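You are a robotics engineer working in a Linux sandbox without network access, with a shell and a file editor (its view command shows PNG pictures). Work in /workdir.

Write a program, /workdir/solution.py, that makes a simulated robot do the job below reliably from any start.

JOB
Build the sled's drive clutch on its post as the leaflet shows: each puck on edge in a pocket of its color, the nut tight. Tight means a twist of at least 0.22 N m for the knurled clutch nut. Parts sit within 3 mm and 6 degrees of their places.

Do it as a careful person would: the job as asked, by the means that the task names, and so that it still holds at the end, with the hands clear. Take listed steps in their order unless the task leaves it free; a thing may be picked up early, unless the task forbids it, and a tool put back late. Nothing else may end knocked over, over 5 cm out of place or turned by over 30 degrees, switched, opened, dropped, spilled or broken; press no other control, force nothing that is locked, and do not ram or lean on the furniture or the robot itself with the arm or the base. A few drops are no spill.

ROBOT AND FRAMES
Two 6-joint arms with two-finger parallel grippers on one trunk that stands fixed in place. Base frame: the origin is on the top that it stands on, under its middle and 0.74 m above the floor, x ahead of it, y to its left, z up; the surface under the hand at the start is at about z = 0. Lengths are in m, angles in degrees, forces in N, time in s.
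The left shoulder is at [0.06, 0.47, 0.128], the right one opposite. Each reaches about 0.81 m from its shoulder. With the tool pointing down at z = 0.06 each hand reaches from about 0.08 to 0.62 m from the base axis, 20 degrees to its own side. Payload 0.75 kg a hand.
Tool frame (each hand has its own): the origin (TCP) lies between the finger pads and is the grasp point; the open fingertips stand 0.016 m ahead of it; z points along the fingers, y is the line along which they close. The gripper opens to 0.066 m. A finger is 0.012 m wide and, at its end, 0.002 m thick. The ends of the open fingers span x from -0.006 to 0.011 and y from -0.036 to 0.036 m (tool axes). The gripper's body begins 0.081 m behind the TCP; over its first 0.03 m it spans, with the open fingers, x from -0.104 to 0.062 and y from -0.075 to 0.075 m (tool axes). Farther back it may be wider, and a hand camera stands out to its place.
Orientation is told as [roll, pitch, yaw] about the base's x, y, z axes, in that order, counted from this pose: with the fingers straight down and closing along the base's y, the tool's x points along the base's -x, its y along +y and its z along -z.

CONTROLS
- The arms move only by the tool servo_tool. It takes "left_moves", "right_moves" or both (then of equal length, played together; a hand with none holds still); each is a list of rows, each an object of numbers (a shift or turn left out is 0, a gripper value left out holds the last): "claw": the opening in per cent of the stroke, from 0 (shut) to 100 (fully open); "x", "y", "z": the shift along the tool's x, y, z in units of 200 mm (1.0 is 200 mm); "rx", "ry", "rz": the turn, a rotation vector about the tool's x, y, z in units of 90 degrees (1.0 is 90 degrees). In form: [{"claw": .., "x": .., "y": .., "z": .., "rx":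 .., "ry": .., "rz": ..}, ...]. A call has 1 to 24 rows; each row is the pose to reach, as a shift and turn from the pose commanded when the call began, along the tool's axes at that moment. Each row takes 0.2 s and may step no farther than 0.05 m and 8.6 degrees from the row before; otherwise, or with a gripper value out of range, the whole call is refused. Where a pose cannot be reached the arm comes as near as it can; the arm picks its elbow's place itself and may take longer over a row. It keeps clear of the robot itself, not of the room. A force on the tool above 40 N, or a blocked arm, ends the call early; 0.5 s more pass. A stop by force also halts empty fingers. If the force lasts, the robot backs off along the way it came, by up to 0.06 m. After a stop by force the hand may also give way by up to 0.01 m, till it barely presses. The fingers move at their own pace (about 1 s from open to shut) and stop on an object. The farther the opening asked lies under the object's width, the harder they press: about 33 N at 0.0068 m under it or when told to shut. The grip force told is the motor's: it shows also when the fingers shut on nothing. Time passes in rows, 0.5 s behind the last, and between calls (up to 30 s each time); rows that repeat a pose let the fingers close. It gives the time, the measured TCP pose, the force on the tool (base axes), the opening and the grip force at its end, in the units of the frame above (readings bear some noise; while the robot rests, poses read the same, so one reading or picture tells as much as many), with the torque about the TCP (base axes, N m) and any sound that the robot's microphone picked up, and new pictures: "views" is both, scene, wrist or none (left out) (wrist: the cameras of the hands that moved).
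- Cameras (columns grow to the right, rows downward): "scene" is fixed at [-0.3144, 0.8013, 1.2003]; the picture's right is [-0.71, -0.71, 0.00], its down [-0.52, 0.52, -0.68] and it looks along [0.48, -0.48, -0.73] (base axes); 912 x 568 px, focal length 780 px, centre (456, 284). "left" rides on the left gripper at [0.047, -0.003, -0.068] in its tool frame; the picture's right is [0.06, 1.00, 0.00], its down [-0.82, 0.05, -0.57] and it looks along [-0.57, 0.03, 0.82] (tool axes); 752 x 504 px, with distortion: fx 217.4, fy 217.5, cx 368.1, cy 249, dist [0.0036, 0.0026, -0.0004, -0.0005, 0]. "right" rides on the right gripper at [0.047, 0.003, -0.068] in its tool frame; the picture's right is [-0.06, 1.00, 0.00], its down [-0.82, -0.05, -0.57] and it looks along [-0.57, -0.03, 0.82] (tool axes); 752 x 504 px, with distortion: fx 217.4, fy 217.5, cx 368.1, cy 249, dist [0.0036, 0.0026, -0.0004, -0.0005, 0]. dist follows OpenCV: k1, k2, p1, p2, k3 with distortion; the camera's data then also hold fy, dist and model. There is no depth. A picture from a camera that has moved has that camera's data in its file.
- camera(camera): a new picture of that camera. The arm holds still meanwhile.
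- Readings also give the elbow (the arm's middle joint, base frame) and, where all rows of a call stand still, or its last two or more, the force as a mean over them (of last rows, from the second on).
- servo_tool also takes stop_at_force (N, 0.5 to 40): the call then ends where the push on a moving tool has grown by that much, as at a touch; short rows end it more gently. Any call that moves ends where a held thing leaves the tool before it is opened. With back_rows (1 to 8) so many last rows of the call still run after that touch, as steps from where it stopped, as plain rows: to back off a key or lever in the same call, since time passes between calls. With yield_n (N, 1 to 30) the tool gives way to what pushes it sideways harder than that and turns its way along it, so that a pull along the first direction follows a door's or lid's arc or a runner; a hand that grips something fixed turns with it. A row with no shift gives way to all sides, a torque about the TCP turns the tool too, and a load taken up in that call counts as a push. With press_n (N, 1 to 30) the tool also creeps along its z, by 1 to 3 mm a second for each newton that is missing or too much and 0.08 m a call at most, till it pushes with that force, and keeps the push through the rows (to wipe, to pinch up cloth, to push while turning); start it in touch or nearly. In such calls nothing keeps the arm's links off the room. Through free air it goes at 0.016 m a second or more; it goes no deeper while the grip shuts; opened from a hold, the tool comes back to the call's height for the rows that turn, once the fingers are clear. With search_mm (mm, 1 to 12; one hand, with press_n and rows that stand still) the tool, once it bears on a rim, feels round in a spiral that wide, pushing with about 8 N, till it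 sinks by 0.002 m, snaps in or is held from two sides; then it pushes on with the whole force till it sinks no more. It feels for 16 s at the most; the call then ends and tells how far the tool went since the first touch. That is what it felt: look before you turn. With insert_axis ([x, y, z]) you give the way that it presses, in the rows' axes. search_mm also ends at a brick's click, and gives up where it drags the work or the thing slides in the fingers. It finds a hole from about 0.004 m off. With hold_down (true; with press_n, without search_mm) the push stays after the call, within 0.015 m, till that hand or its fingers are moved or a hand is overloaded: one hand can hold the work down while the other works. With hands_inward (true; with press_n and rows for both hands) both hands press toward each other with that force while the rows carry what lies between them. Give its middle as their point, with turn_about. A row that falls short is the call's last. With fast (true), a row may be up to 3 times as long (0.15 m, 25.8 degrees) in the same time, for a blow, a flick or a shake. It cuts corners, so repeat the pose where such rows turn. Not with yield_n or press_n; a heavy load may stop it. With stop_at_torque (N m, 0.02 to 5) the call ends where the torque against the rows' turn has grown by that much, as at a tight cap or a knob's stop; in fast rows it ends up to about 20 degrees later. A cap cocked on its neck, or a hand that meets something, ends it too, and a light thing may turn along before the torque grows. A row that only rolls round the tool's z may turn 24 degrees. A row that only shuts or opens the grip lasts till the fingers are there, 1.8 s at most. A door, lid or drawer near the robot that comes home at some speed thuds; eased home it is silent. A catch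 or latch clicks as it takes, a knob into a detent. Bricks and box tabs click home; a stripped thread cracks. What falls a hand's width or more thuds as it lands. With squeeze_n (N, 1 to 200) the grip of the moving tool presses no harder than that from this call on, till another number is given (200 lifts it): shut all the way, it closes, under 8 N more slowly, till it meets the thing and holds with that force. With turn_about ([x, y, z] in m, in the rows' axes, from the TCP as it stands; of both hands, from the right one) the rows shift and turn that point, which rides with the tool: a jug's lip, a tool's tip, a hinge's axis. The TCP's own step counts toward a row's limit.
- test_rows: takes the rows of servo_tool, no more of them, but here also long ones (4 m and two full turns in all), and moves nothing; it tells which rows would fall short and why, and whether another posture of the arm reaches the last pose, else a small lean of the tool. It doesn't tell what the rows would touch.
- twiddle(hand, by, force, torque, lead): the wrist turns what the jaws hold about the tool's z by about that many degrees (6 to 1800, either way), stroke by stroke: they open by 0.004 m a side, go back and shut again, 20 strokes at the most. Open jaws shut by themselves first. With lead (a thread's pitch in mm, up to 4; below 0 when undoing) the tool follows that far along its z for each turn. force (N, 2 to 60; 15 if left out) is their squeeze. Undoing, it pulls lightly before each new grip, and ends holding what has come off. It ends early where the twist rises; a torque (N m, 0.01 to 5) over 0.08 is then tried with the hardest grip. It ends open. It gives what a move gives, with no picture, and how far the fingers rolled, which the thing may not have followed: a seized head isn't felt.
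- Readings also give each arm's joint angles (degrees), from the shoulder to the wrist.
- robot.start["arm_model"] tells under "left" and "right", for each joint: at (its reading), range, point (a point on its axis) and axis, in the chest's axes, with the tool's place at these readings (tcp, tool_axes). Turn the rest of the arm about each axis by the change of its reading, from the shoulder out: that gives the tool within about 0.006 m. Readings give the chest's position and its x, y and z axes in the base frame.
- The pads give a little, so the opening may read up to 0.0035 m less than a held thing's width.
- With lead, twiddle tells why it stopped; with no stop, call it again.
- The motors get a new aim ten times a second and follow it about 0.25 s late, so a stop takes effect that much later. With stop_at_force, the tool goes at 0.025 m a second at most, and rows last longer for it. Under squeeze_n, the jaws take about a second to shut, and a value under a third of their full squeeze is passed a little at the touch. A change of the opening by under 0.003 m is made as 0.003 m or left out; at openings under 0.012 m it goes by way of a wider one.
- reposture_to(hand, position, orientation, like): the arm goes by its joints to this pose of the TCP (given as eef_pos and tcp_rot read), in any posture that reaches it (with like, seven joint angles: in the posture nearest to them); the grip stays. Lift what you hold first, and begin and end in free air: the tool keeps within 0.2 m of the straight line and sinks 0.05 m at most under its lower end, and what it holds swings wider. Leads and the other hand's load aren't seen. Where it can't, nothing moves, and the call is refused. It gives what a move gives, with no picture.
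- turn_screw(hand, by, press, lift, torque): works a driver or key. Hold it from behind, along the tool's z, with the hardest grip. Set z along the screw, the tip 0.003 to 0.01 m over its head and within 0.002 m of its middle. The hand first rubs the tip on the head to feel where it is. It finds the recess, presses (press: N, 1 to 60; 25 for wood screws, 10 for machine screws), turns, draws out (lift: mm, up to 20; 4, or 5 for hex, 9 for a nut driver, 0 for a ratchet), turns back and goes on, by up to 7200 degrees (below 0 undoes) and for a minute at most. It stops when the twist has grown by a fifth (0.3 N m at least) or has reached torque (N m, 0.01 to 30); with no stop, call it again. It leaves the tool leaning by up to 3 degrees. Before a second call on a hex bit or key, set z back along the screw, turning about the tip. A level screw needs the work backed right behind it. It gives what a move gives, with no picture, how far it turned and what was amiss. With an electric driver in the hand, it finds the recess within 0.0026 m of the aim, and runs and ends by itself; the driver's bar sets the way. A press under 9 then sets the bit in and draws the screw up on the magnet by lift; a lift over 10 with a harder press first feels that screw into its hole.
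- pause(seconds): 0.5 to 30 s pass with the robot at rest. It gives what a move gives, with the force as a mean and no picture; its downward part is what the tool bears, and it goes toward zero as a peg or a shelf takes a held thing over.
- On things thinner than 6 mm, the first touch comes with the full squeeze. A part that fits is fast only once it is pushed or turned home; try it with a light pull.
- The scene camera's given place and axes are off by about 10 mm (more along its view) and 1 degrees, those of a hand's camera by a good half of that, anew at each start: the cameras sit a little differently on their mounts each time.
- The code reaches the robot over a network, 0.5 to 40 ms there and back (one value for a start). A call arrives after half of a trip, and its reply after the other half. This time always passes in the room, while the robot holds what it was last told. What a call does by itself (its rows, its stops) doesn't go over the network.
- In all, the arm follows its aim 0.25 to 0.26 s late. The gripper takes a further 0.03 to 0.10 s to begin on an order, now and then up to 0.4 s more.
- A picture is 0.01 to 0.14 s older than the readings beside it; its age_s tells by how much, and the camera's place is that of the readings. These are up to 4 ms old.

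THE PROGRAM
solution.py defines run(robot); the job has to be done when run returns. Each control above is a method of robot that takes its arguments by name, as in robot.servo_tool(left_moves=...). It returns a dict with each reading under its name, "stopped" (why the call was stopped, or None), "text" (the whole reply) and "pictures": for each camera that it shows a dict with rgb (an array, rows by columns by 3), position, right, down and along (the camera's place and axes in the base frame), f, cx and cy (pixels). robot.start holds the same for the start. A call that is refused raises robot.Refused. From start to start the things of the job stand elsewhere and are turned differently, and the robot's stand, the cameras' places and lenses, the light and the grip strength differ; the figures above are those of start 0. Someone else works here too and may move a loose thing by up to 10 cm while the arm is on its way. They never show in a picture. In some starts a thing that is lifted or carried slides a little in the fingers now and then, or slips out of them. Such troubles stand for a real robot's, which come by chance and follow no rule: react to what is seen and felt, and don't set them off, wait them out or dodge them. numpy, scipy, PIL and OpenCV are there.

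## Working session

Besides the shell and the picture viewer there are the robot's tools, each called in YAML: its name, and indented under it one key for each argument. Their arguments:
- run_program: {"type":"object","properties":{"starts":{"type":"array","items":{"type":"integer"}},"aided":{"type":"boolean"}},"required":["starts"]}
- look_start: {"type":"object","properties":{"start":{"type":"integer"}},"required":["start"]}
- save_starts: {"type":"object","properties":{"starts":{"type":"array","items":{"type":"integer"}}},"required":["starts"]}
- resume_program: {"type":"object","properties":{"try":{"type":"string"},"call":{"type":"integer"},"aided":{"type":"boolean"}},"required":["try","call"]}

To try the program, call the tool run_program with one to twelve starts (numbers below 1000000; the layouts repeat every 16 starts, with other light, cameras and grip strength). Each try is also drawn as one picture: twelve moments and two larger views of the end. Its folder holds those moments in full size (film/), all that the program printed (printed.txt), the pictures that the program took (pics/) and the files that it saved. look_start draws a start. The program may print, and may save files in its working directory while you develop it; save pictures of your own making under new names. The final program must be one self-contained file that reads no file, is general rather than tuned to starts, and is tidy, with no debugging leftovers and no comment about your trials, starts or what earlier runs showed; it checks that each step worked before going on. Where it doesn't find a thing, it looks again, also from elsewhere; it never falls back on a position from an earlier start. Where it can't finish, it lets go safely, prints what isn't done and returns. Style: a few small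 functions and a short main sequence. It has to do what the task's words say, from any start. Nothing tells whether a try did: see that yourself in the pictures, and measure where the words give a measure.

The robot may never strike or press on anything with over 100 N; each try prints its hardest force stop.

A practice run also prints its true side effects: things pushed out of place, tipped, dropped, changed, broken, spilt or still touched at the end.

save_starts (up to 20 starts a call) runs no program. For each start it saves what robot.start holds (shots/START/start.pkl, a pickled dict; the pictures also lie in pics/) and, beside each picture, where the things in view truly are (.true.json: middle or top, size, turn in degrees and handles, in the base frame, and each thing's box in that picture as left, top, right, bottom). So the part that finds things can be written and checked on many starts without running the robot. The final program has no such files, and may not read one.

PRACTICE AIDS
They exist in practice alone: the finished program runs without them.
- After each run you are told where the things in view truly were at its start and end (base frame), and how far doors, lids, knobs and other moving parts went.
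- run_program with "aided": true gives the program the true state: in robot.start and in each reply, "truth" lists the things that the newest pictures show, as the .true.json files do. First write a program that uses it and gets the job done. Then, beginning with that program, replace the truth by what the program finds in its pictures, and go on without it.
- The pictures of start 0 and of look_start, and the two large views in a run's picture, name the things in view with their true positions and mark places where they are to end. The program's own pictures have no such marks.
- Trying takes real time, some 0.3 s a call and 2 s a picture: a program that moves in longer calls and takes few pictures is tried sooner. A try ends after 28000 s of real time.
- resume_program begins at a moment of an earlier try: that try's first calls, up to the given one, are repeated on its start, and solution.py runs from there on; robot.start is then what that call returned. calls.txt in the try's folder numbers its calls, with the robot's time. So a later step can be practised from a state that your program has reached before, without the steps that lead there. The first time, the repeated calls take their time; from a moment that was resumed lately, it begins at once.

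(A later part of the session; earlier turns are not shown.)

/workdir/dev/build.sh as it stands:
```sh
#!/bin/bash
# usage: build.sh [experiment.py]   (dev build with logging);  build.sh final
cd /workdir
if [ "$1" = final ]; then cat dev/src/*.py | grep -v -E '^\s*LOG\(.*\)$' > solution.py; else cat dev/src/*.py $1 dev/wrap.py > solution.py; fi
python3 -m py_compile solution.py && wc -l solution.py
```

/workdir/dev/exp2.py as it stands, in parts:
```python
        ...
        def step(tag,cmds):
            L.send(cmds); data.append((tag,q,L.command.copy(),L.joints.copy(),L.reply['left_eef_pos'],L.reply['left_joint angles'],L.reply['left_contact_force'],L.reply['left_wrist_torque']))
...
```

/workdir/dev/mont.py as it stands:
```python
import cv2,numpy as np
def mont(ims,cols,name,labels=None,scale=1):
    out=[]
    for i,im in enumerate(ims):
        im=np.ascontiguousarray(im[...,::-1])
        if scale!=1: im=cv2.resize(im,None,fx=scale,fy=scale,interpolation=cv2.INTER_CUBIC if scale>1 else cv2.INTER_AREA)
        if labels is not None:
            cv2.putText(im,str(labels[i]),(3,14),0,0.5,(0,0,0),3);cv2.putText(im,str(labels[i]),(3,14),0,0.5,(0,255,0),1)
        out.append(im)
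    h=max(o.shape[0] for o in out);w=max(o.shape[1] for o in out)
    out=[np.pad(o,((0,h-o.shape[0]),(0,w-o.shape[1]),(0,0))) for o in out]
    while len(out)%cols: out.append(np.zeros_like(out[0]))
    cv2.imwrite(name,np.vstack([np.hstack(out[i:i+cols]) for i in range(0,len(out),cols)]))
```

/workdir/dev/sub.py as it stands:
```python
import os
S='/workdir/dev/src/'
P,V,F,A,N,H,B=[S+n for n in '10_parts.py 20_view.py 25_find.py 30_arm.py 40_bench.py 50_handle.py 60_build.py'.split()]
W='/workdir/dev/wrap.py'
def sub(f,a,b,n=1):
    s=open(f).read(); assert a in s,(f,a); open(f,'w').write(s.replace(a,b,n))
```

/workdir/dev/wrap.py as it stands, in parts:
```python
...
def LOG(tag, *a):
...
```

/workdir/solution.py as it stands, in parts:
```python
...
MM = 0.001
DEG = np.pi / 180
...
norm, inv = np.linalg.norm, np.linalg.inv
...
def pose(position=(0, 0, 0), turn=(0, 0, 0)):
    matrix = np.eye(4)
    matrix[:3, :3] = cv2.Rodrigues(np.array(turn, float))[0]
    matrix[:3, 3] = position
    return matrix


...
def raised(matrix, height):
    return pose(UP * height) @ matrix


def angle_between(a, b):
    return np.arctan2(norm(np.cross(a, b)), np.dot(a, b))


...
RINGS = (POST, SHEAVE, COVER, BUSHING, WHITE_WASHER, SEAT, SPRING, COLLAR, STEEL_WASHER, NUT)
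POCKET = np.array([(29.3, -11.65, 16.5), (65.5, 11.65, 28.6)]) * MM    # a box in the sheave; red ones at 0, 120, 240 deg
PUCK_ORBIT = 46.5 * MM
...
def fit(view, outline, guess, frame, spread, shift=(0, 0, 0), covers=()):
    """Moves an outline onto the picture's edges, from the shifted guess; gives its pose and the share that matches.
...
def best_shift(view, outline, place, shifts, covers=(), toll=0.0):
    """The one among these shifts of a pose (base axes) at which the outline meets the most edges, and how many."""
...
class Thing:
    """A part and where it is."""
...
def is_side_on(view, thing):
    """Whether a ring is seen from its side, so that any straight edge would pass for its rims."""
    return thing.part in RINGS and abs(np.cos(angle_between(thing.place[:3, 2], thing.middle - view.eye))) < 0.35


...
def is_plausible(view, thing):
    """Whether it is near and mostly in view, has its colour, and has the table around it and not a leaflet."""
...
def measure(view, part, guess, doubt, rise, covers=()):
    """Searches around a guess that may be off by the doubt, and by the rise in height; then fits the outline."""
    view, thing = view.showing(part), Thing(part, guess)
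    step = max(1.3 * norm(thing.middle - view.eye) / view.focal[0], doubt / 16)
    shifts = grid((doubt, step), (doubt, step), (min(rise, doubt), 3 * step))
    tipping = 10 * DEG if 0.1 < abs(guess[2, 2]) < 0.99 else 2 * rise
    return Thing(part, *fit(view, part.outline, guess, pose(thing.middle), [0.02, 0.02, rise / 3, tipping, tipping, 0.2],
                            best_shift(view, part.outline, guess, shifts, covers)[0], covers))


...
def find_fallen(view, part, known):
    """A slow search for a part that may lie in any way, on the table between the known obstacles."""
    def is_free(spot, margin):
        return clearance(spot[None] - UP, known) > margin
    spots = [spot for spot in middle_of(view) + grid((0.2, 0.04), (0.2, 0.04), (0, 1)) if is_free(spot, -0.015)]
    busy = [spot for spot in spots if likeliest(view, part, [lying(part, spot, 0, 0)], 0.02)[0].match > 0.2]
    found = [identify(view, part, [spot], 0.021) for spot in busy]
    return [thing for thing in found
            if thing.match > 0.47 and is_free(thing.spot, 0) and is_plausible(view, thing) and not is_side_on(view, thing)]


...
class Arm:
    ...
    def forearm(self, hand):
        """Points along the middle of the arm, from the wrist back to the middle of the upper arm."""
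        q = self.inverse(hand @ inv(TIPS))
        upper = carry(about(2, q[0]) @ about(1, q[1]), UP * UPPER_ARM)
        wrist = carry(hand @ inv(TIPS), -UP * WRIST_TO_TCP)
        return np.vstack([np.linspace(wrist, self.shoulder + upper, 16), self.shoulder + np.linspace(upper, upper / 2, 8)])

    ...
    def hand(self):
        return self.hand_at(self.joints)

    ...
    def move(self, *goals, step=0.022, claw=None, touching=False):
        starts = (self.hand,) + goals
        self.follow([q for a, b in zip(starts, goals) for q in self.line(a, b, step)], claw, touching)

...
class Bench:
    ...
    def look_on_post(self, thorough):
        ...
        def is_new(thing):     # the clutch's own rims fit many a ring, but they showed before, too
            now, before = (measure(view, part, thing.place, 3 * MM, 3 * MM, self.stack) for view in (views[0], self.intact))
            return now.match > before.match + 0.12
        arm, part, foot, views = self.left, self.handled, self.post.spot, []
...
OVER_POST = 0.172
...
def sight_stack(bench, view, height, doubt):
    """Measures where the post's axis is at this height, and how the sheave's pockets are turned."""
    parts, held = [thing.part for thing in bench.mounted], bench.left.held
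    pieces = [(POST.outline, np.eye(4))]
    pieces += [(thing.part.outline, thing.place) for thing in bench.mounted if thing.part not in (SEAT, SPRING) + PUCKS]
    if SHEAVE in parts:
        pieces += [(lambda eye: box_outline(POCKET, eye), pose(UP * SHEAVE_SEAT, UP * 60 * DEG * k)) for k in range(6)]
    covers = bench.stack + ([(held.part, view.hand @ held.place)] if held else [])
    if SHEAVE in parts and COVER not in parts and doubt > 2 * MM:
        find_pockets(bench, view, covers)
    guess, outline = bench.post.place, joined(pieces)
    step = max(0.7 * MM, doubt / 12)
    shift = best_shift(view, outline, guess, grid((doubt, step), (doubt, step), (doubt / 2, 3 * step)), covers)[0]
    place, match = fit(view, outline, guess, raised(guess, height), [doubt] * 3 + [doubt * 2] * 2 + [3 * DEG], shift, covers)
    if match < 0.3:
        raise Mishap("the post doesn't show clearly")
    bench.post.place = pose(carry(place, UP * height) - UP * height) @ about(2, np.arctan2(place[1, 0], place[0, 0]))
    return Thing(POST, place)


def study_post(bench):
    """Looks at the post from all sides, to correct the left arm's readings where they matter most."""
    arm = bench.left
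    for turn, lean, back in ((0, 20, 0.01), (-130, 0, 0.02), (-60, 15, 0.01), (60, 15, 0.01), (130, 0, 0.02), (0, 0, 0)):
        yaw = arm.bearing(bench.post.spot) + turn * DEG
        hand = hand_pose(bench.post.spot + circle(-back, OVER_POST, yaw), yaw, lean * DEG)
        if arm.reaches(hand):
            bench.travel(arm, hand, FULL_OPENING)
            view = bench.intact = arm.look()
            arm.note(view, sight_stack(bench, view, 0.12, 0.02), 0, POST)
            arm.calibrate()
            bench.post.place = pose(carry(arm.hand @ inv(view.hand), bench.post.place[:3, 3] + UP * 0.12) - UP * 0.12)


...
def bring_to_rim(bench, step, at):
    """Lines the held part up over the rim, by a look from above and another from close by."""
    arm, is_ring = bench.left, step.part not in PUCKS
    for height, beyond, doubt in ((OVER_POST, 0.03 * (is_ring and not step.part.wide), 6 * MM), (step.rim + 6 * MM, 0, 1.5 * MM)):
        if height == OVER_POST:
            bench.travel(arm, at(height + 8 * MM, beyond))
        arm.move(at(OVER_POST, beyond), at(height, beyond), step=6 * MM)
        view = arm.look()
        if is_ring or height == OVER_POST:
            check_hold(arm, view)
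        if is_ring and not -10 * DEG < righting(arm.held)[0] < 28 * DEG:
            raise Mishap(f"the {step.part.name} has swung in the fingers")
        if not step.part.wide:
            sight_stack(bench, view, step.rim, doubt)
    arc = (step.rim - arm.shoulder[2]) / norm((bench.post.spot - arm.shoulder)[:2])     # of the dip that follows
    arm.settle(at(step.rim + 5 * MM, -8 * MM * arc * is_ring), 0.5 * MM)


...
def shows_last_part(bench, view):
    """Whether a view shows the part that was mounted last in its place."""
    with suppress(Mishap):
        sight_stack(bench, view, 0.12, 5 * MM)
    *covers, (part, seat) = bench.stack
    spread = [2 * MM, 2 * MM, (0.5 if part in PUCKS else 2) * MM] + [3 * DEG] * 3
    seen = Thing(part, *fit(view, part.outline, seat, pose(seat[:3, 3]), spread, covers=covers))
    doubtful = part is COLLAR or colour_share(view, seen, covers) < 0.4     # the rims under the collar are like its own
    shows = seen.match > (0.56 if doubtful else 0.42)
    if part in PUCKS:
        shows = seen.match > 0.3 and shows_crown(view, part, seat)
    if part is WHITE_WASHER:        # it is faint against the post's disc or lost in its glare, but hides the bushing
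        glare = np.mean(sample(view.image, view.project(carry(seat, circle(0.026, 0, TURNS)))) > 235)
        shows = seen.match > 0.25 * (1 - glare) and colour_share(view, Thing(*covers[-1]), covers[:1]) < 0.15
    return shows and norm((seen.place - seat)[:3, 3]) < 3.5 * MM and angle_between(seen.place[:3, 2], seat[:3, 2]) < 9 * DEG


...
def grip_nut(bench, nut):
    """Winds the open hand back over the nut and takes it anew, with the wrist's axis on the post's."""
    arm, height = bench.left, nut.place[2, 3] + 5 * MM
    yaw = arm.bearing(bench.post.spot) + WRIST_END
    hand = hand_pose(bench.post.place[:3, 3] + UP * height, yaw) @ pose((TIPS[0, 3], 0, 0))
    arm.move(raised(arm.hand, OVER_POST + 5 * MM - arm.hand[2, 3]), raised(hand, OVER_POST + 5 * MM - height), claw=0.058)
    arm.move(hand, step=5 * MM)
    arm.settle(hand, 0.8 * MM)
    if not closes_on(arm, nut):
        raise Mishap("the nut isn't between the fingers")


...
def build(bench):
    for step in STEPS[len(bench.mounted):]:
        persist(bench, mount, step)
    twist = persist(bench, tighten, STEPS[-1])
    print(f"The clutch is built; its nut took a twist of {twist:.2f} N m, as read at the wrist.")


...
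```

```bash
cd /workdir/dev; python - <<'E'
from sub import *
sub(P,'''POCKET = np.array([(29.3, -11.65, 16.5), (65.5, 11.65, 28.6)]) * MM    # a box in the sheave; red ones at 0, 120, 240 deg''',
'''POCKET = np.array([(29.3, -11.65, 16.5), (65.5, 11.65, 28.6)]) * MM    # corners of one of the sheave's six boxes''')
sub(F,'''    return Thing(part, *fit(view, part.outline, guess, pose(thing.middle), [0.02, 0.02, rise / 3, tipping, tipping, 0.2],
                            best_shift(view, part.outline, guess, shifts, covers)[0], covers))''',
'''    spread = [0.02, 0.02, rise / 3, tipping, tipping, 0.2]
    shift = best_shift(view, part.outline, guess, shifts, covers)[0]
    return Thing(part, *fit(view, part.outline, guess, pose(thing.middle), spread, shift, covers))''')
sub(F,'''    return [thing for thing in found
            if thing.match > 0.47 and is_free(thing.spot, 0) and is_plausible(view, thing) and not is_side_on(view, thing)]''',
'''    return [thing for thing in found if thing.match > 0.47 and is_free(thing.spot, 0)
            and is_plausible(view, thing) and not is_side_on(view, thing)]''')
sub(A,'''        return np.vstack([np.linspace(wrist, self.shoulder + upper, 16), self.shoulder + np.linspace(upper, upper / 2, 8)])''',
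'''        elbow = self.shoulder + upper
        return np.vstack([np.linspace(wrist, elbow, 16), np.linspace(elbow, elbow - upper / 2, 8)])''')
sub(N,'''            now, before = (measure(view, part, thing.place, 3 * MM, 3 * MM, self.stack) for view in (views[0], self.intact))''',
'''            now, before = (measure(view, part, thing.place, 3 * MM, 3 * MM, self.stack)
                           for view in (views[0], self.intact))''')
sub(B,'''    place, match = fit(view, outline, guess, raised(guess, height), [doubt] * 3 + [doubt * 2] * 2 + [3 * DEG], shift, covers)''',
'''    spread = [doubt] * 3 + [doubt * 2] * 2 + [3 * DEG]
    place, match = fit(view, outline, guess, raised(guess, height), spread, shift, covers)''')
sub(B,'''    arm = bench.left
    for turn, lean, back in ((0, 20, 0.01), (-130, 0, 0.02), (-60, 15, 0.01), (60, 15, 0.01), (130, 0, 0.02), (0, 0, 0)):''',
'''    arm = bench.left
    sides = (0, 20, 0.01), (-130, 0, 0.02), (-60, 15, 0.01), (60, 15, 0.01), (130, 0, 0.02), (0, 0, 0)
    for turn, lean, back in sides:''')
sub(B,'''    for height, beyond, doubt in ((OVER_POST, 0.03 * (is_ring and not step.part.wide), 6 * MM), (step.rim + 6 * MM, 0, 1.5 * MM)):''',
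'''    aside = 0.03 * (is_ring and not step.part.wide)       # so that the ring doesn't hide the post
    for height, beyond, doubt in ((OVER_POST, aside, 6 * MM), (step.rim + 6 * MM, 0, 1.5 * MM)):''')
sub(B,'''    return shows and norm((seen.place - seat)[:3, 3]) < 3.5 * MM and angle_between(seen.place[:3, 2], seat[:3, 2]) < 9 * DEG''',
'''    is_level = angle_between(seen.place[:3, 2], seat[:3, 2]) < 9 * DEG
    return shows and is_level and norm((seen.place - seat)[:3, 3]) < 3.5 * MM''')
sub(B,'''    arm.move(raised(arm.hand, OVER_POST + 5 * MM - arm.hand[2, 3]), raised(hand, OVER_POST + 5 * MM - height), claw=0.058)''',
'''    clear = OVER_POST + 5 * MM
    arm.move(raised(arm.hand, clear - arm.hand[2, 3]), raised(hand, clear - height), claw=0.058)''')
E
./build.sh final; awk 'length>120{print FNR": "$0}' ../solution.py; cp ../solution.py sol_final_a.py; grep -n -i -E "run [0-9]|trial|start [0-9]|layout|debug|truth|open\(|pickle" ../solution.py; grep -n "#" ../solution.py | cut -c1-150 | sed -n 1,80p
```

```text
1639 solution.py
64:# ---------------------------------------------------------------- the parts
75:        self.face = np.array(face, float) * MM    # inner radius, outer radius and height of its telling face
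76:        self.width, self.depth = np.array(grip or (0, 0)) * MM   # of the grip; depth is from the top
78:        self.girth, self.waist = (self.width, self.height - self.depth / 2) if self.wide else widest   # grip if askew
79:        solid = np.zeros((680, 320), np.uint8)       # its cross-section, in quarters of a millimetre
136:PUCK_PROFILE = [(0, -8), (8, -8), (14, -8), (14, 8), (8, 8), (0, 8)]       # with the rims of its core
149:POCKET = np.array([(29.3, -11.65, 16.5), (65.5, 11.65, 28.6)]) * MM    # corners of one of the sheave's six boxes
175:# ---------------------------------------------------------------- seeing
177:FINGER = np.array([(11.3, 18.4, -36), (5.1, 0, 0), (-5.1, 0, 0), (-18.7, 3.75, -36)]) * MM   # outline of a tip
279:        glare = 0.3 * (ahead - behind) / (ahead + behind + 10)     # the bright side of an edge bleeds outward
361:# ---------------------------------------------------------------- finding things
363:RAIL_TOP, PUCK_AXIS = 14 * MM, 19 * MM       # heights at which the thin rings and the pucks are laid out
570:    foot &= (sizes[labels, cv2.CC_STAT_WIDTH] > 60) & (cells[..., 0] > 0.33)     # the robot has straight edges, too
575:# ---------------------------------------------------------------- the arms
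578:TIPS = pose((3 * MM, 0, 16 * MM))            # the fingertips in the tool frame
579:DOWN = np.diag([-1.0, 1.0, -1.0, 1.0])       # the tool pointing down
582:LOADED_STRIDES = np.array([8, 1.2, 3, 8, 8, 8]) * DEG     # per row; the shoulder lifts a heavy part only slowly
597:        self.error = np.zeros(8)       # six joint offsets and two sags, which the readings lack
598:        self.sightings = []            # what calibrate() goes by
604:        self.bias = np.zeros(6)        # what the commands need beyond friction, as with a load
605:        self.held = None               # the thing in the fingers, placed in the hand's frame
606:        self.grip = 0.0                # the opening at which the fingers took it
607:        self.failed = []               # the poses of grips that came to nothing
728:            self.bias = self.bias + 0.8 * miss - 0.55 * np.clip(miss, -0.3 * DEG, 0.3 * DEG)    # less from mere scatter
808:        self.grey = np.median([picture["rgb"][:200] for picture in pictures], (0, 1, 2))   # mostly the table
835:# ---------------------------------------------------------------- the bench
840:SURVEY = {"left": [(0.20, 0.50, 0), (0.40, 0.50, 15), (0.38, 0.20, 15), (0.28, 0.18, 0), (0.15, 0.18, 0)],  # x, y, lean
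842:KEEP_OUT = [(0, 0, 0.055, 0.05), (0, 0, 0.045, 1), (0.06, 0.47, 0.11, 0.03), (0.06, -0.47, 0.11, 0.03),    # the robot
843:            (0.3, -5.59, 5, 0.24)]        # all to the right of what is surveyed, where the idler's axle stands
882:        self.busy = self.left                  # the arm that last set out
883:        self.things = []                       # the post and the parts that are still loose
884:        self.mounted = []                      # the parts on the post, placed in its frame
885:        self.lost_at = None                    # where a part may last have gone astray
886:        self.handled = None                    # the kind of part that was picked up last
887:        self.intact = None                     # the last view of the post with all in order
888:        self.missed = []                       # things that a close look didn't find
891:        self.rail = np.eye(4)                  # the rail under the thin rings, which runs along this pose's x
892:        self.front = 0.42                      # up to this x, no leaflet is in a raised hand's way
925:    # ------------------------------------------------------------ getting about
949:    # ------------------------------------------------------------ looking about
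1029:        def is_new(thing):     # the clutch's own rims fit many a ring, but they showed before, too
1084:# ---------------------------------------------------------------- picking up and putting down
1086:HOVER = 0.03          # of the fingertips over a part, for the last look
1089:STEEP_LEANS = np.arange(-45, 71) * DEG     # for setting right what lies askew
1236:    if seen.match < (0.15 if part in PUCKS else 0.28) or not arm.holds:     # a puck fades into its pocket's colour
1322:# ---------------------------------------------------------------- building
1341:TIGHT, TIGHT_ENOUGH = 0.36, 0.28      # N m as read at the wrist, whose own friction takes up to 0.05 of it
1414:    aside = 0.03 * (is_ring and not step.part.wide)       # so that the ring doesn't hide the post
1426:    arc = (step.rim - arm.shoulder[2]) / norm((bench.post.spot - arm.shoulder)[:2])     # of the dip that follows
1444:    most_swing = (30 if step.part is STEEL_WASHER else 9) * DEG      # that washer is led to its seat, which levels it
1483:    doubtful = part is COLLAR or colour_share(view, seen, covers) < 0.4     # the rims under the collar are like its own
1487:    if part is WHITE_WASHER:        # it is faint against the post's disc or lost in its glare, but hides the bushing
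1498:    turns, back = ((90, -90, 65, -65), 0.04) if step.part in PUCKS else ((0, 40, -40), 0)   # a puck shows by its face
1585:# ---------------------------------------------------------------- the job
1633:    except Exception as trouble:      # whatever ends the job, the hands let go safely
```

```bash
cd /workdir
cmp solution.py dev/sol_final_a.py
```

```text
(no output)
```

run_program:
  starts: [5000,5001,5002,5003,5004,5005,5006,5007,5008,5009,5010,5011]

```text
start 5000: the program ran to its end; ended at 1814 s after 835 calls; force stops 0; side effects: none; picture: runs/048_start5000/film.png
truly, at the start (base frame, m): bronze bushing middle [0.201, 0.129, 0.011], turned 5.0 degrees; white thrust washer middle [0.514, 0.055, 0.016], turned -86.0 degrees; sliding sheave middle [0.357, 0.458, 0.026], turned 4.0 degrees; black spring seat middle [0.515, -0.03, 0.016], turned -90.0 degrees; black spring seat middle [0.515, -0.105, 0.016], turned -90.0 degrees; yellow clutch spring middle [0.24, 0.247, 0.012], turned -73.0 degrees; red clutch puck middle [0.305, 0.045, 0.019], turned -180.0 degrees; blue clutch puck middle [0.305, -0.051, 0.019], turned -180.0 degrees; red clutch puck middle [0.305, -0.003, 0.019], turned -180.0 degrees; blue clutch puck middle [0.305, -0.147, 0.019], turned -180.0 degrees; red clutch puck middle [0.305, -0.099, 0.019], turned -180.0 degrees; blue clutch puck middle [0.305, -0.195, 0.019], turned -180.0 degrees; stepped steel collar middle [0.42, 0.037, 0.009], turned -2.0 degrees; clutch cover middle [0.537, 0.566, 0.008], turned 97.0 degrees; steel clutch washer middle [0.515, -0.175, 0.016], turned -90.0 degrees; knurled clutch nut middle [0.137, 0.07, 0.008], turned -105.0 degrees
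truly, at the end (base frame, m): bronze bushing middle [0.351, 0.18, 0.047], turned 27.0 degrees; sliding sheave middle [0.35, 0.18, 0.088], turned -76.0 degrees; clutch cover middle [0.351, 0.179, 0.124], turned -10.0 degrees; steel clutch washer middle [0.35, 0.179, 0.134], turned -164.0 degrees; knurled clutch nut middle [0.35, 0.18, 0.144], turned -153.0 degrees; wheel middle [0.35, -0.68, 0.17], turned -90.0 degrees; wheel middle [0.35, -0.68, 0.104], turned -90.0 degrees; cracked wheel middle [0.45, -0.42, 0.022], turned -90.0 degrees; wheel middle [0.35, -0.68, 0.038], turned -90.0 degrees
Mishap: the white thrust washer has caught on the post
Mishap: the clutch cover isn't where it was
The clutch is built; its nut took a twist of 0.35 N m, as read at the wrist.

start 5001: the program ran to its end; ended at 2023 s after 875 calls; force stops 0; side effects: none; picture: runs/048_start5001/film.png
truly, at the start (base frame, m): bronze bushing middle [0.151, 0.024, 0.011], turned 161.0 degrees; white thrust washer middle [0.415, -0.055, 0.016], turned -90.0 degrees; sliding sheave middle [0.096, 0.246, 0.026], turned -4.0 degrees; black spring seat middle [0.416, -0.123, 0.016], turned -89.0 degrees; black spring seat middle [0.415, -0.205, 0.016], turned -90.0 degrees; yellow clutch spring middle [0.143, 0.113, 0.012], turned 101.0 degrees; red clutch puck middle [0.205, -0.055, 0.019], turned -180.0 degrees; blue clutch puck middle [0.205, -0.151, 0.019], turned -180.0 degrees; red clutch puck middle [0.205, -0.103, 0.019], turned -180.0 degrees; blue clutch puck middle [0.205, -0.247, 0.019], turned -180.0 degrees; red clutch puck middle [0.205, -0.199, 0.019], turned -180.0 degrees; blue clutch puck middle [0.205, -0.295, 0.019], turned -180.0 degrees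; stepped steel collar middle [0.505, -0.194, 0.009], turned -74.0 degrees; clutch cover middle [0.346, 0.467, 0.008], turned 169.0 degrees; steel clutch washer middle [0.415, -0.275, 0.016], turned -90.0 degrees; knurled clutch nut middle [0.276, -0.361, 0.008], turned 104.0 degrees
truly, at the end (base frame, m): sliding sheave middle [0.25, 0.081, 0.088], turned -2.0 degrees; clutch cover middle [0.25, 0.081, 0.124], turned 85.0 degrees; steel clutch washer middle [0.249, 0.08, 0.134], turned 151.0 degrees; knurled clutch nut middle [0.25, 0.08, 0.144], turned -40.0 degrees; cracked wheel middle [0.35, -0.52, 0.022], turned -90.0 degrees; wheel middle [0.25, -0.78, 0.17], turned -90.0 degrees; axle spacer middle [0.25, -0.78, 0.137], turned -90.0 degrees; wheel middle [0.25, -0.78, 0.104], turned -90.0 degrees; axle leaflet middle [0.564, -0.61, 0.133], turned -90.0 degrees; axle spacer middle [0.25, -0.78, 0.071], turned -90.0 degrees; clutch leaflet middle [0.562, 0.183, 0.133], turned -91.0 degrees; wheel middle [0.25, -0.78, 0.038], turned -90.0 degrees
Mishap: the red puck isn't between the fingers
The clutch is built; its nut took a twist of 0.40 N m, as read at the wrist.

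start 5002: the program ran to its end; ended at 1646 s after 734 calls; force stops 0; side effects: none; picture: runs/048_start5002/film.png
truly, at the start (base frame, m): bronze bushing middle [0.198, 0.333, 0.011], turned -23.0 degrees; white thrust washer middle [0.465, 0.045, 0.016], turned -90.0 degrees; sliding sheave middle [0.305, 0.494, 0.026], turned -166.0 degrees; black spring seat middle [0.465, -0.03, 0.016], turned -90.0 degrees; black spring seat middle [0.465, -0.105, 0.016], turned -90.0 degrees; yellow clutch spring middle [0.267, 0.343, 0.012], turned -87.0 degrees; red clutch puck middle [0.255, 0.045, 0.019], turned -180.0 degrees; blue clutch puck middle [0.255, -0.051, 0.019], turned -180.0 degrees; red clutch puck middle [0.255, -0.003, 0.019], turned -180.0 degrees; blue clutch puck middle [0.255, -0.147, 0.019], turned -180.0 degrees; red clutch puck middle [0.255, -0.099, 0.019], turned -180.0 degrees; blue clutch puck middle [0.255, -0.195, 0.019], turned -180.0 degrees; stepped steel collar middle [0.164, 0.236, 0.009], turned -19.0 degrees; clutch cover middle [0.535, 0.545, 0.008], turned -180.0 degrees; steel clutch washer middle [0.465, -0.175, 0.016], turned -90.0 degrees; knurled clutch nut middle [0.439, 0.327, 0.008], turned 165.0 degrees
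truly, at the end (base frame, m): sliding sheave middle [0.3, 0.18, 0.088], turned 118.0 degrees; clutch cover middle [0.301, 0.18, 0.124], turned 94.0 degrees; steel clutch washer middle [0.3, 0.18, 0.134], turned -77.0 degrees; knurled clutch nut middle [0.3, 0.18, 0.144], turned 12.0 degrees; wheel middle [0.3, -0.68, 0.17], turned -90.0 degrees; cracked wheel middle [0.4, -0.42, 0.022], turned -90.0 degrees; wheel middle [0.3, -0.68, 0.104], turned -90.0 degrees; wheel middle [0.3, -0.68, 0.038], turned -90.0 degrees; axle leaflet middle [0.614, -0.51, 0.133], turned -90.0 degrees
Mishap: the black spring seat isn't where it was
The clutch is built; its nut took a twist of 0.39 N m, as read at the wrist.

start 5003: the program ran to its end; ended at 1730 s after 755 calls; force stops 0; side effects: none; picture: runs/048_start5003/film.png
truly, at the start (base frame, m): bronze bushing middle [0.314, 0.055, 0.011], turned 85.0 degrees; white thrust washer middle [0.415, -0.005, 0.016], turned -90.0 degrees; sliding sheave middle [0.198, 0.291, 0.026], turned 1.0 degrees; black spring seat middle [0.419, -0.071, 0.016], turned -87.0 degrees; black spring seat middle [0.415, -0.155, 0.016], turned -90.0 degrees; yellow clutch spring middle [0.392, 0.163, 0.012], turned -136.0 degrees; red clutch puck middle [0.205, -0.005, 0.019], turned -180.0 degrees; blue clutch puck middle [0.205, -0.101, 0.019], turned -180.0 degrees; red clutch puck middle [0.205, -0.053, 0.019], turned -180.0 degrees; blue clutch puck middle [0.205, -0.197, 0.019], turned -180.0 degrees; red clutch puck middle [0.205, -0.149, 0.019], turned -180.0 degrees; blue clutch puck middle [0.205, -0.245, 0.019], turned -180.0 degrees; stepped steel collar middle [0.132, 0.052, 0.009], turned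 -121.0 degrees; clutch cover middle [0.373, 0.503, 0.008], turned 116.0 degrees; steel clutch washer middle [0.415, -0.225, 0.016], turned -90.0 degrees; knurled clutch nut middle [0.317, -0.25, 0.008], turned 126.0 degrees
truly, at the end (base frame, m): sliding sheave middle [0.25, 0.13, 0.088], turned -24.0 degrees; clutch cover middle [0.25, 0.131, 0.124], turned 30.0 degrees; steel clutch washer middle [0.25, 0.13, 0.134], turned -154.0 degrees; knurled clutch nut middle [0.25, 0.13, 0.144], turned 61.0 degrees; cracked wheel middle [0.35, -0.47, 0.022], turned -90.0 degrees; wheel middle [0.25, -0.73, 0.17], turned -90.0 degrees; axle spacer middle [0.25, -0.73, 0.137], turned -90.0 degrees; wheel middle [0.25, -0.73, 0.104], turned -90.0 degrees; axle leaflet middle [0.564, -0.56, 0.133], turned -90.0 degrees; wheel middle [0.25, -0.73, 0.038], turned -90.0 degrees
The clutch is built; its nut took a twist of 0.36 N m, as read at the wrist.

start 5004: the program ran to its end; ended at 2163 s after 946 calls; force stops 0; side effects: none; picture: runs/048_start5004/film.png
truly, at the start (base frame, m): bronze bushing middle [0.398, 0.18, 0.011], turned 49.0 degrees; white thrust washer middle [0.515, -0.055, 0.016], turned -90.0 degrees; sliding sheave middle [0.243, 0.301, 0.026], turned -69.0 degrees; black spring seat middle [0.515, -0.13, 0.016], turned -90.0 degrees; black spring seat middle [0.515, -0.205, 0.016], turned -90.0 degrees; yellow clutch spring middle [0.5, 0.143, 0.012], turned -11.0 degrees; red clutch puck middle [0.305, -0.055, 0.019], turned -180.0 degrees; blue clutch puck middle [0.305, -0.151, 0.019], turned -180.0 degrees; red clutch puck middle [0.305, -0.103, 0.019], turned -180.0 degrees; blue clutch puck middle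 [0.305, -0.247, 0.019], turned -180.0 degrees; red clutch puck middle [0.305, -0.199, 0.019], turned -180.0 degrees; blue clutch puck middle [0.305, -0.295, 0.019], turned -180.0 degrees; stepped steel collar middle [0.678, -0.33, 0.009], turned -5.0 degrees; clutch cover middle [0.584, 0.466, 0.008], turned -146.0 degrees; steel clutch washer middle [0.515, -0.275, 0.016], turned -90.0 degrees; knurled clutch nut middle [0.445, -0.035, 0.008], turned -87.0 degrees
truly, at the end (base frame, m): sliding sheave middle [0.35, 0.08, 0.088], turned -116.0 degrees; clutch cover middle [0.35, 0.079, 0.124], turned 120.0 degrees; steel clutch washer middle [0.35, 0.079, 0.134], turned 116.0 degrees; knurled clutch nut middle [0.35, 0.08, 0.144], turned -30.0 degrees; cracked wheel middle [0.45, -0.52, 0.022], turned -90.0 degrees; wheel middle [0.35, -0.78, 0.17], turned -90.0 degrees; axle spacer middle [0.35, -0.78, 0.137], turned -90.0 degrees; wheel middle [0.35, -0.78, 0.104], turned -90.0 degrees
Mishap: the steel washer has caught on the post
The clutch is built; its nut took a twist of 0.39 N m, as read at the wrist.

start 5005: the program ran to its end; ended at 2110 s after 933 calls; force stops 0; side effects: none; picture: runs/048_start5005/film.png
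truly, at the start (base frame, m): bronze bushing middle [0.126, 0.075, 0.011], turned -78.0 degrees; white thrust washer middle [0.464, -0.104, 0.016], turned -92.0 degrees; sliding sheave middle [0.133, 0.273, 0.026], turned 66.0 degrees; black spring seat middle [0.465, -0.18, 0.016], turned -90.0 degrees; black spring seat middle [0.465, -0.255, 0.016], turned -90.0 degrees; yellow clutch spring middle [0.404, -0.018, 0.012], turned 116.0 degrees; red clutch puck middle [0.255, -0.105, 0.019], turned -180.0 degrees; blue clutch puck middle [0.255, -0.201, 0.019], turned -180.0 degrees; red clutch puck middle [0.255, -0.153, 0.019], turned -180.0 degrees; blue clutch puck middle [0.255, -0.297, 0.019], turned -180.0 degrees; red clutch puck middle [0.255, -0.249, 0.019], turned -180.0 degrees; blue clutch puck middle [0.255, -0.345, 0.019], turned -180.0 degrees; stepped steel collar middle [0.326, -0.418, 0.009], turned -18.0 degrees; clutch cover middle [0.434, 0.327, 0.008], turned -15.0 degrees; steel clutch washer middle [0.465, -0.325, 0.016], turned -90.0 degrees; knurled clutch nut middle [0.383, -0.219, 0.008], turned -126.0 degrees
truly, at the end (base frame, m): sliding sheave middle [0.3, 0.03, 0.088], turned 43.0 degrees; clutch cover middle [0.3, 0.03, 0.124], turned -91.0 degrees; steel clutch washer middle [0.3, 0.029, 0.134], turned 114.0 degrees; knurled clutch nut middle [0.3, 0.03, 0.144], turned 16.0 degrees; cracked wheel middle [0.4, -0.57, 0.022], turned -90.0 degrees; wheel middle [0.3, -0.83, 0.17], turned -90.0 degrees; axle spacer middle [0.3, -0.83, 0.137], turned -90.0 degrees
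The clutch is built; its nut took a twist of 0.40 N m, as read at the wrist.

start 5006: the program ran to its end; ended at 1753 s after 804 calls; force stops 0; side effects: none; picture: runs/048_start5006/film.png
truly, at the start (base frame, m): bronze bushing middle [0.201, 0.181, 0.011], turned -133.0 degrees; white thrust washer middle [0.514, 0.053, 0.016], turned -88.0 degrees; sliding sheave middle [0.29, 0.498, 0.026], turned 34.0 degrees; black spring seat middle [0.51, -0.028, 0.016], turned -93.0 degrees; black spring seat middle [0.515, -0.105, 0.016], turned -90.0 degrees; yellow clutch spring middle [0.37, 0.287, 0.012], turned -159.0 degrees; red clutch puck middle [0.305, 0.045, 0.019], turned -180.0 degrees; blue clutch puck middle [0.305, -0.051, 0.019], turned -180.0 degrees; red clutch puck middle [0.305, -0.003, 0.019], turned -180.0 degrees; blue clutch puck middle [0.305, -0.147, 0.019], turned -180.0 degrees; red clutch puck middle [0.305, -0.099, 0.019], turned -180.0 degrees; blue clutch puck middle [0.305, -0.195, 0.019], turned -180.0 degrees; stepped steel collar middle [0.487, 0.284, 0.009], turned 116.0 degrees; clutch cover middle [0.532, 0.471, 0.008], turned -176.0 degrees; steel clutch washer middle [0.515, -0.175, 0.016], turned -90.0 degrees; knurled clutch nut middle [0.276, 0.111, 0.008], turned -95.0 degrees
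truly, at the end (base frame, m): sliding sheave middle [0.35, 0.18, 0.088], turned -29.0 degrees; clutch cover middle [0.351, 0.179, 0.124], turned 125.0 degrees; steel clutch washer middle [0.351, 0.18, 0.134], turned 42.0 degrees; knurled clutch nut middle [0.35, 0.18, 0.144], turned -155.0 degrees; wheel middle [0.35, -0.68, 0.17], turned -90.0 degrees; cracked wheel middle [0.45, -0.42, 0.022], turned -90.0 degrees; wheel middle [0.35, -0.68, 0.104], turned -90.0 degrees; axle spacer middle [0.35, -0.68, 0.071], turned -90.0 degrees; wheel middle [0.35, -0.68, 0.038], turned -90.0 degrees
Mishap: the white thrust washer has caught on the post
The clutch is built; its nut took a twist of 0.38 N m, as read at the wrist.

start 5007: the program ran to its end; ended at 1728 s after 784 calls; force stops 0; side effects: none; picture: runs/048_start5007/film.png
truly, at the start (base frame, m): bronze bushing middle [0.402, 0.093, 0.011], turned -67.0 degrees; white thrust washer middle [0.515, 0.045, 0.016], turned -90.0 degrees; sliding sheave middle [0.256, 0.43, 0.026], turned -85.0 degrees; black spring seat middle [0.515, -0.03, 0.016], turned -90.0 degrees; black spring seat middle [0.515, -0.105, 0.016], turned -90.0 degrees; yellow clutch spring middle [0.511, 0.16, 0.012], turned 26.0 degrees; red clutch puck middle [0.305, 0.045, 0.019], turned -180.0 degrees; blue clutch puck middle [0.305, -0.051, 0.019], turned -180.0 degrees; red clutch puck middle [0.305, -0.003, 0.019], turned -180.0 degrees; blue clutch puck middle [0.305, -0.147, 0.019], turned -180.0 degrees; red clutch puck middle [0.305, -0.099, 0.019], turned -180.0 degrees; blue clutch puck middle [0.305, -0.195, 0.019], turned -180.0 degrees; stepped steel collar middle [0.391, -0.005, 0.009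], turned 54.0 degrees; clutch cover middle [0.595, 0.542, 0.008], turned -148.0 degrees; steel clutch washer middle [0.515, -0.175, 0.016], turned -90.0 degrees; knurled clutch nut middle [0.223, -0.013, 0.008], turned -136.0 degrees
truly, at the end (base frame, m): bronze bushing middle [0.35, 0.18, 0.047], turned -66.0 degrees; sliding sheave middle [0.35, 0.18, 0.088], turned -135.0 degrees; clutch cover middle [0.35, 0.179, 0.124], turned 152.0 degrees; steel clutch washer middle [0.349, 0.18, 0.134], turned -139.0 degrees; knurled clutch nut middle [0.35, 0.18, 0.144], turned -160.0 degrees; wheel middle [0.35, -0.68, 0.17], turned -90.0 degrees; wheel middle [0.35, -0.68, 0.104], turned -90.0 degrees; cracked wheel middle [0.45, -0.42, 0.022], turned -90.0 degrees; wheel middle [0.35, -0.68, 0.038], turned -90.0 degrees
Mishap: the steel washer has caught on the post
The clutch is built; its nut took a twist of 0.39 N m, as read at the wrist.

start 5008: the program ran to its end; ended at 1840 s after 820 calls; force stops 0; side effects: none; picture: runs/048_start5008/film.png
truly, at the start (base frame, m): bronze bushing middle [0.447, 0.05, 0.011], turned -55.0 degrees; white thrust washer middle [0.515, 0.045, 0.016], turned -90.0 degrees; sliding sheave middle [0.239, 0.357, 0.026], turned 67.0 degrees; black spring seat middle [0.515, -0.03, 0.016], turned -90.0 degrees; black spring seat middle [0.515, -0.105, 0.016], turned -90.0 degrees; yellow clutch spring middle [0.482, 0.141, 0.012], turned -32.0 degrees; red clutch puck middle [0.305, 0.045, 0.019], turned -180.0 degrees; blue clutch puck middle [0.305, -0.051, 0.019], turned -180.0 degrees; red clutch puck middle [0.305, -0.003, 0.019], turned -180.0 degrees; blue clutch puck middle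 [0.305, -0.147, 0.019], turned -180.0 degrees; red clutch puck middle [0.305, -0.099, 0.019], turned -180.0 degrees; blue clutch puck middle [0.305, -0.195, 0.019], turned -180.0 degrees; stepped steel collar middle [0.477, -0.285, 0.009], turned 59.0 degrees; clutch cover middle [0.521, 0.541, 0.008], turned 95.0 degrees; steel clutch washer middle [0.515, -0.175, 0.016], turned -90.0 degrees; knurled clutch nut middle [0.194, -0.069, 0.008], turned -102.0 degrees
truly, at the end (base frame, m): sliding sheave middle [0.35, 0.18, 0.088], turned 36.0 degrees; clutch cover middle [0.35, 0.18, 0.124], turned 21.0 degrees; steel clutch washer middle [0.35, 0.181, 0.134], turned 147.0 degrees; knurled clutch nut middle [0.35, 0.18, 0.144], turned -130.0 degrees; wheel middle [0.35, -0.68, 0.17], turned -90.0 degrees; axle spacer middle [0.35, -0.68, 0.137], turned -90.0 degrees; wheel middle [0.35, -0.68, 0.104], turned -90.0 degrees; cracked wheel middle [0.45, -0.42, 0.022], turned -90.0 degrees; axle spacer middle [0.35, -0.68, 0.071], turned -90.0 degrees; wheel middle [0.35, -0.68, 0.038], turned -90.0 degrees
Mishap: the white thrust washer isn't where it was
The clutch is built; its nut took a twist of 0.39 N m, as read at the wrist.

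start 5009: the program ran to its end; ended at 1995 s after 868 calls; force stops 0; side effects: none; picture: runs/048_start5009/film.png
truly, at the start (base frame, m): bronze bushing middle [0.141, 0.101, 0.011], turned -106.0 degrees; white thrust washer middle [0.465, -0.055, 0.016], turned -90.0 degrees; sliding sheave middle [0.205, 0.331, 0.026], turned 66.0 degrees; black spring seat middle [0.465, -0.13, 0.016], turned -90.0 degrees; black spring seat middle [0.463, -0.206, 0.016], turned -93.0 degrees; yellow clutch spring middle [0.378, 0.195, 0.012], turned 58.0 degrees; red clutch puck middle [0.255, -0.055, 0.019], turned -180.0 degrees; blue clutch puck middle [0.255, -0.151, 0.019], turned -180.0 degrees; red clutch puck middle [0.255, -0.103, 0.019], turned -180.0 degrees; blue clutch puck middle [0.255, -0.247, 0.019], turned -180.0 degrees; red clutch puck middle [0.255, -0.199, 0.019], turned -180.0 degrees; blue clutch puck middle [0.255, -0.295, 0.019], turned -180.0 degrees; stepped steel collar middle [0.159, -0.233, 0.009], turned 9.0 degrees; clutch cover middle [0.553, 0.423, 0.008], turned 63.0 degrees; steel clutch washer middle [0.466, -0.28, 0.016], turned -90.0 degrees; knurled clutch nut middle [0.326, -0.017, 0.008], turned 42.0 degrees
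truly, at the end (base frame, m): bronze bushing middle [0.3, 0.08, 0.047], turned -88.0 degrees; sliding sheave middle [0.3, 0.08, 0.088], turned 30.0 degrees; clutch cover middle [0.3, 0.081, 0.124], turned -10.0 degrees; steel clutch washer middle [0.3, 0.079, 0.134], turned -177.0 degrees; knurled clutch nut middle [0.3, 0.08, 0.144], turned -2.0 degrees; cracked wheel middle [0.4, -0.52, 0.022], turned -90.0 degrees; wheel middle [0.3, -0.78, 0.17], turned -90.0 degrees; wheel middle [0.3, -0.78, 0.104], turned -90.0 degrees; wheel middle [0.3, -0.78, 0.038], turned -90.0 degrees
The clutch is built; its nut took a twist of 0.36 N m, as read at the wrist.

start 5010: the program ran to its end; ended at 1883 s after 863 calls; force stops 0; side effects: none; picture: runs/048_start5010/film.png
truly, at the start (base frame, m): bronze bushing middle [0.15, 0.157, 0.011], turned -39.0 degrees; white thrust washer middle [0.465, -0.005, 0.016], turned -90.0 degrees; sliding sheave middle [0.327, 0.397, 0.026], turned -27.0 degrees; black spring seat middle [0.465, -0.08, 0.016], turned -90.0 degrees; black spring seat middle [0.465, -0.155, 0.016], turned -90.0 degrees; yellow clutch spring middle [0.173, 0.045, 0.012], turned 29.0 degrees; red clutch puck middle [0.255, -0.005, 0.019], turned -180.0 degrees; blue clutch puck middle [0.255, -0.101, 0.019], turned -180.0 degrees; red clutch puck middle [0.255, -0.053, 0.019], turned -180.0 degrees; blue clutch puck middle [0.255, -0.197, 0.019], turned -180.0 degrees; red clutch puck middle [0.255, -0.149, 0.019], turned -180.0 degrees; blue clutch puck middle [0.255, -0.245, 0.019], turned -180.0 degrees; stepped steel collar middle [0.381, -0.052, 0.009], turned -8.0 degrees; clutch cover middle [0.532, 0.518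, 0.008], turned 83.0 degrees; steel clutch washer middle [0.464, -0.236, 0.016], turned -92.0 degrees; knurled clutch nut middle [0.165, -0.07, 0.008], turned -51.0 degrees
truly, at the end (base frame, m): sliding sheave middle [0.3, 0.13, 0.088], turned -94.0 degrees; clutch cover middle [0.3, 0.129, 0.124], turned -8.0 degrees; steel clutch washer middle [0.301, 0.13, 0.134], turned -64.0 degrees; knurled clutch nut middle [0.3, 0.13, 0.144], turned -93.0 degrees; cracked wheel middle [0.4, -0.47, 0.022], turned -90.0 degrees; wheel middle [0.3, -0.73, 0.17], turned -90.0 degrees; wheel middle [0.3, -0.73, 0.104], turned -90.0 degrees; wheel middle [0.3, -0.73, 0.038], turned -90.0 degrees; axle leaflet middle [0.614, -0.56, 0.133], turned -90.0 degrees
Mishap: the steel washer doesn't show in the fingers
Mishap: the steel washer doesn't go down
The clutch is built; its nut took a twist of 0.33 N m, as read at the wrist.

start 5011: the program ran to its end; ended at 1737 s after 770 calls; force stops 0; side effects: none; picture: runs/048_start5011/film.png
truly, at the start (base frame, m): bronze bushing middle [0.242, 0.234, 0.011], turned 4.0 degrees; white thrust washer middle [0.515, 0.045, 0.016], turned -90.0 degrees; sliding sheave middle [0.286, 0.399, 0.026], turned -128.0 degrees; black spring seat middle [0.515, -0.03, 0.016], turned -90.0 degrees; black spring seat middle [0.515, -0.105, 0.016], turned -90.0 degrees; yellow clutch spring middle [0.477, 0.192, 0.012], turned 85.0 degrees; red clutch puck middle [0.305, 0.045, 0.019], turned -180.0 degrees; blue clutch puck middle [0.305, -0.051, 0.019], turned -180.0 degrees; red clutch puck middle [0.305, -0.003, 0.019], turned -180.0 degrees; blue clutch puck middle [0.305, -0.147, 0.019], turned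 -180.0 degrees; red clutch puck middle [0.305, -0.099, 0.019], turned -180.0 degrees; blue clutch puck middle [0.305, -0.195, 0.019], turned -180.0 degrees; stepped steel collar middle [0.456, -0.275, 0.009], turned 68.0 degrees; clutch cover middle [0.602, 0.528, 0.008], turned 118.0 degrees; steel clutch washer middle [0.515, -0.175, 0.016], turned -90.0 degrees; knurled clutch nut middle [0.294, -0.286, 0.008], turned 61.0 degrees
truly, at the end (base frame, m): bronze bushing middle [0.35, 0.18, 0.047], turned 9.0 degrees; sliding sheave middle [0.35, 0.18, 0.088], turned -169.0 degrees; clutch cover middle [0.351, 0.18, 0.124], turned 50.0 degrees; steel clutch washer middle [0.35, 0.18, 0.134], turned 140.0 degrees; knurled clutch nut middle [0.35, 0.18, 0.144], turned -65.0 degrees; wheel middle [0.35, -0.68, 0.17], turned -90.0 degrees; wheel middle [0.35, -0.68, 0.104], turned -90.0 degrees; cracked wheel middle [0.45, -0.42, 0.022], turned -90.0 degrees; axle spacer middle [0.35, -0.68, 0.071], turned -90.0 degrees; wheel middle [0.35, -0.68, 0.038], turned -90.0 degrees
The clutch is built; its nut took a twist of 0.41 N m, as read at the wrist.
```

```bash
cd /workdir/dev; cat > open_view.py <<'E'
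import sys,glob,json,os,cv2,numpy as np
from mont import mont
ims=[]
for d in sorted(glob.glob('/workdir/runs/%s_*'%sys.argv[1])):
    fs=sorted(glob.glob(d+'/pics/*_left.png'),key=lambda f:int(os.path.basename(f).split('_')[0]))
    last=json.load(open(fs[-1][:-4]+'.json'));p=np.array(last['position'])
    for f in fs[::-1]:
        j=json.load(open(f[:-4]+'.json'))
        if np.linalg.norm(np.array(j['position'])-p)>.03: continue
        im=cv2.imread(f).astype(int);c=im[40:330,230:520]
        blue=((c[...,0]>1.35*c[...,2]+10)).sum()
        if blue>1200: break
    im=cv2.resize(np.uint8(255*(im[50:330,225:515]/255)**.8),None,fx=1.7,fy=1.7,interpolation=cv2.INTER_CUBIC)[...,::-1].copy()
    cv2.putText(im,d[-4:]+' #'+os.path.basename(f)[:3],(5,20),0,.7,(255,255,0),2);ims.append(im)
mont(ims,4,'/workdir/v/open.png')
E
python open_view.py 048
```

```text
(no output)
```

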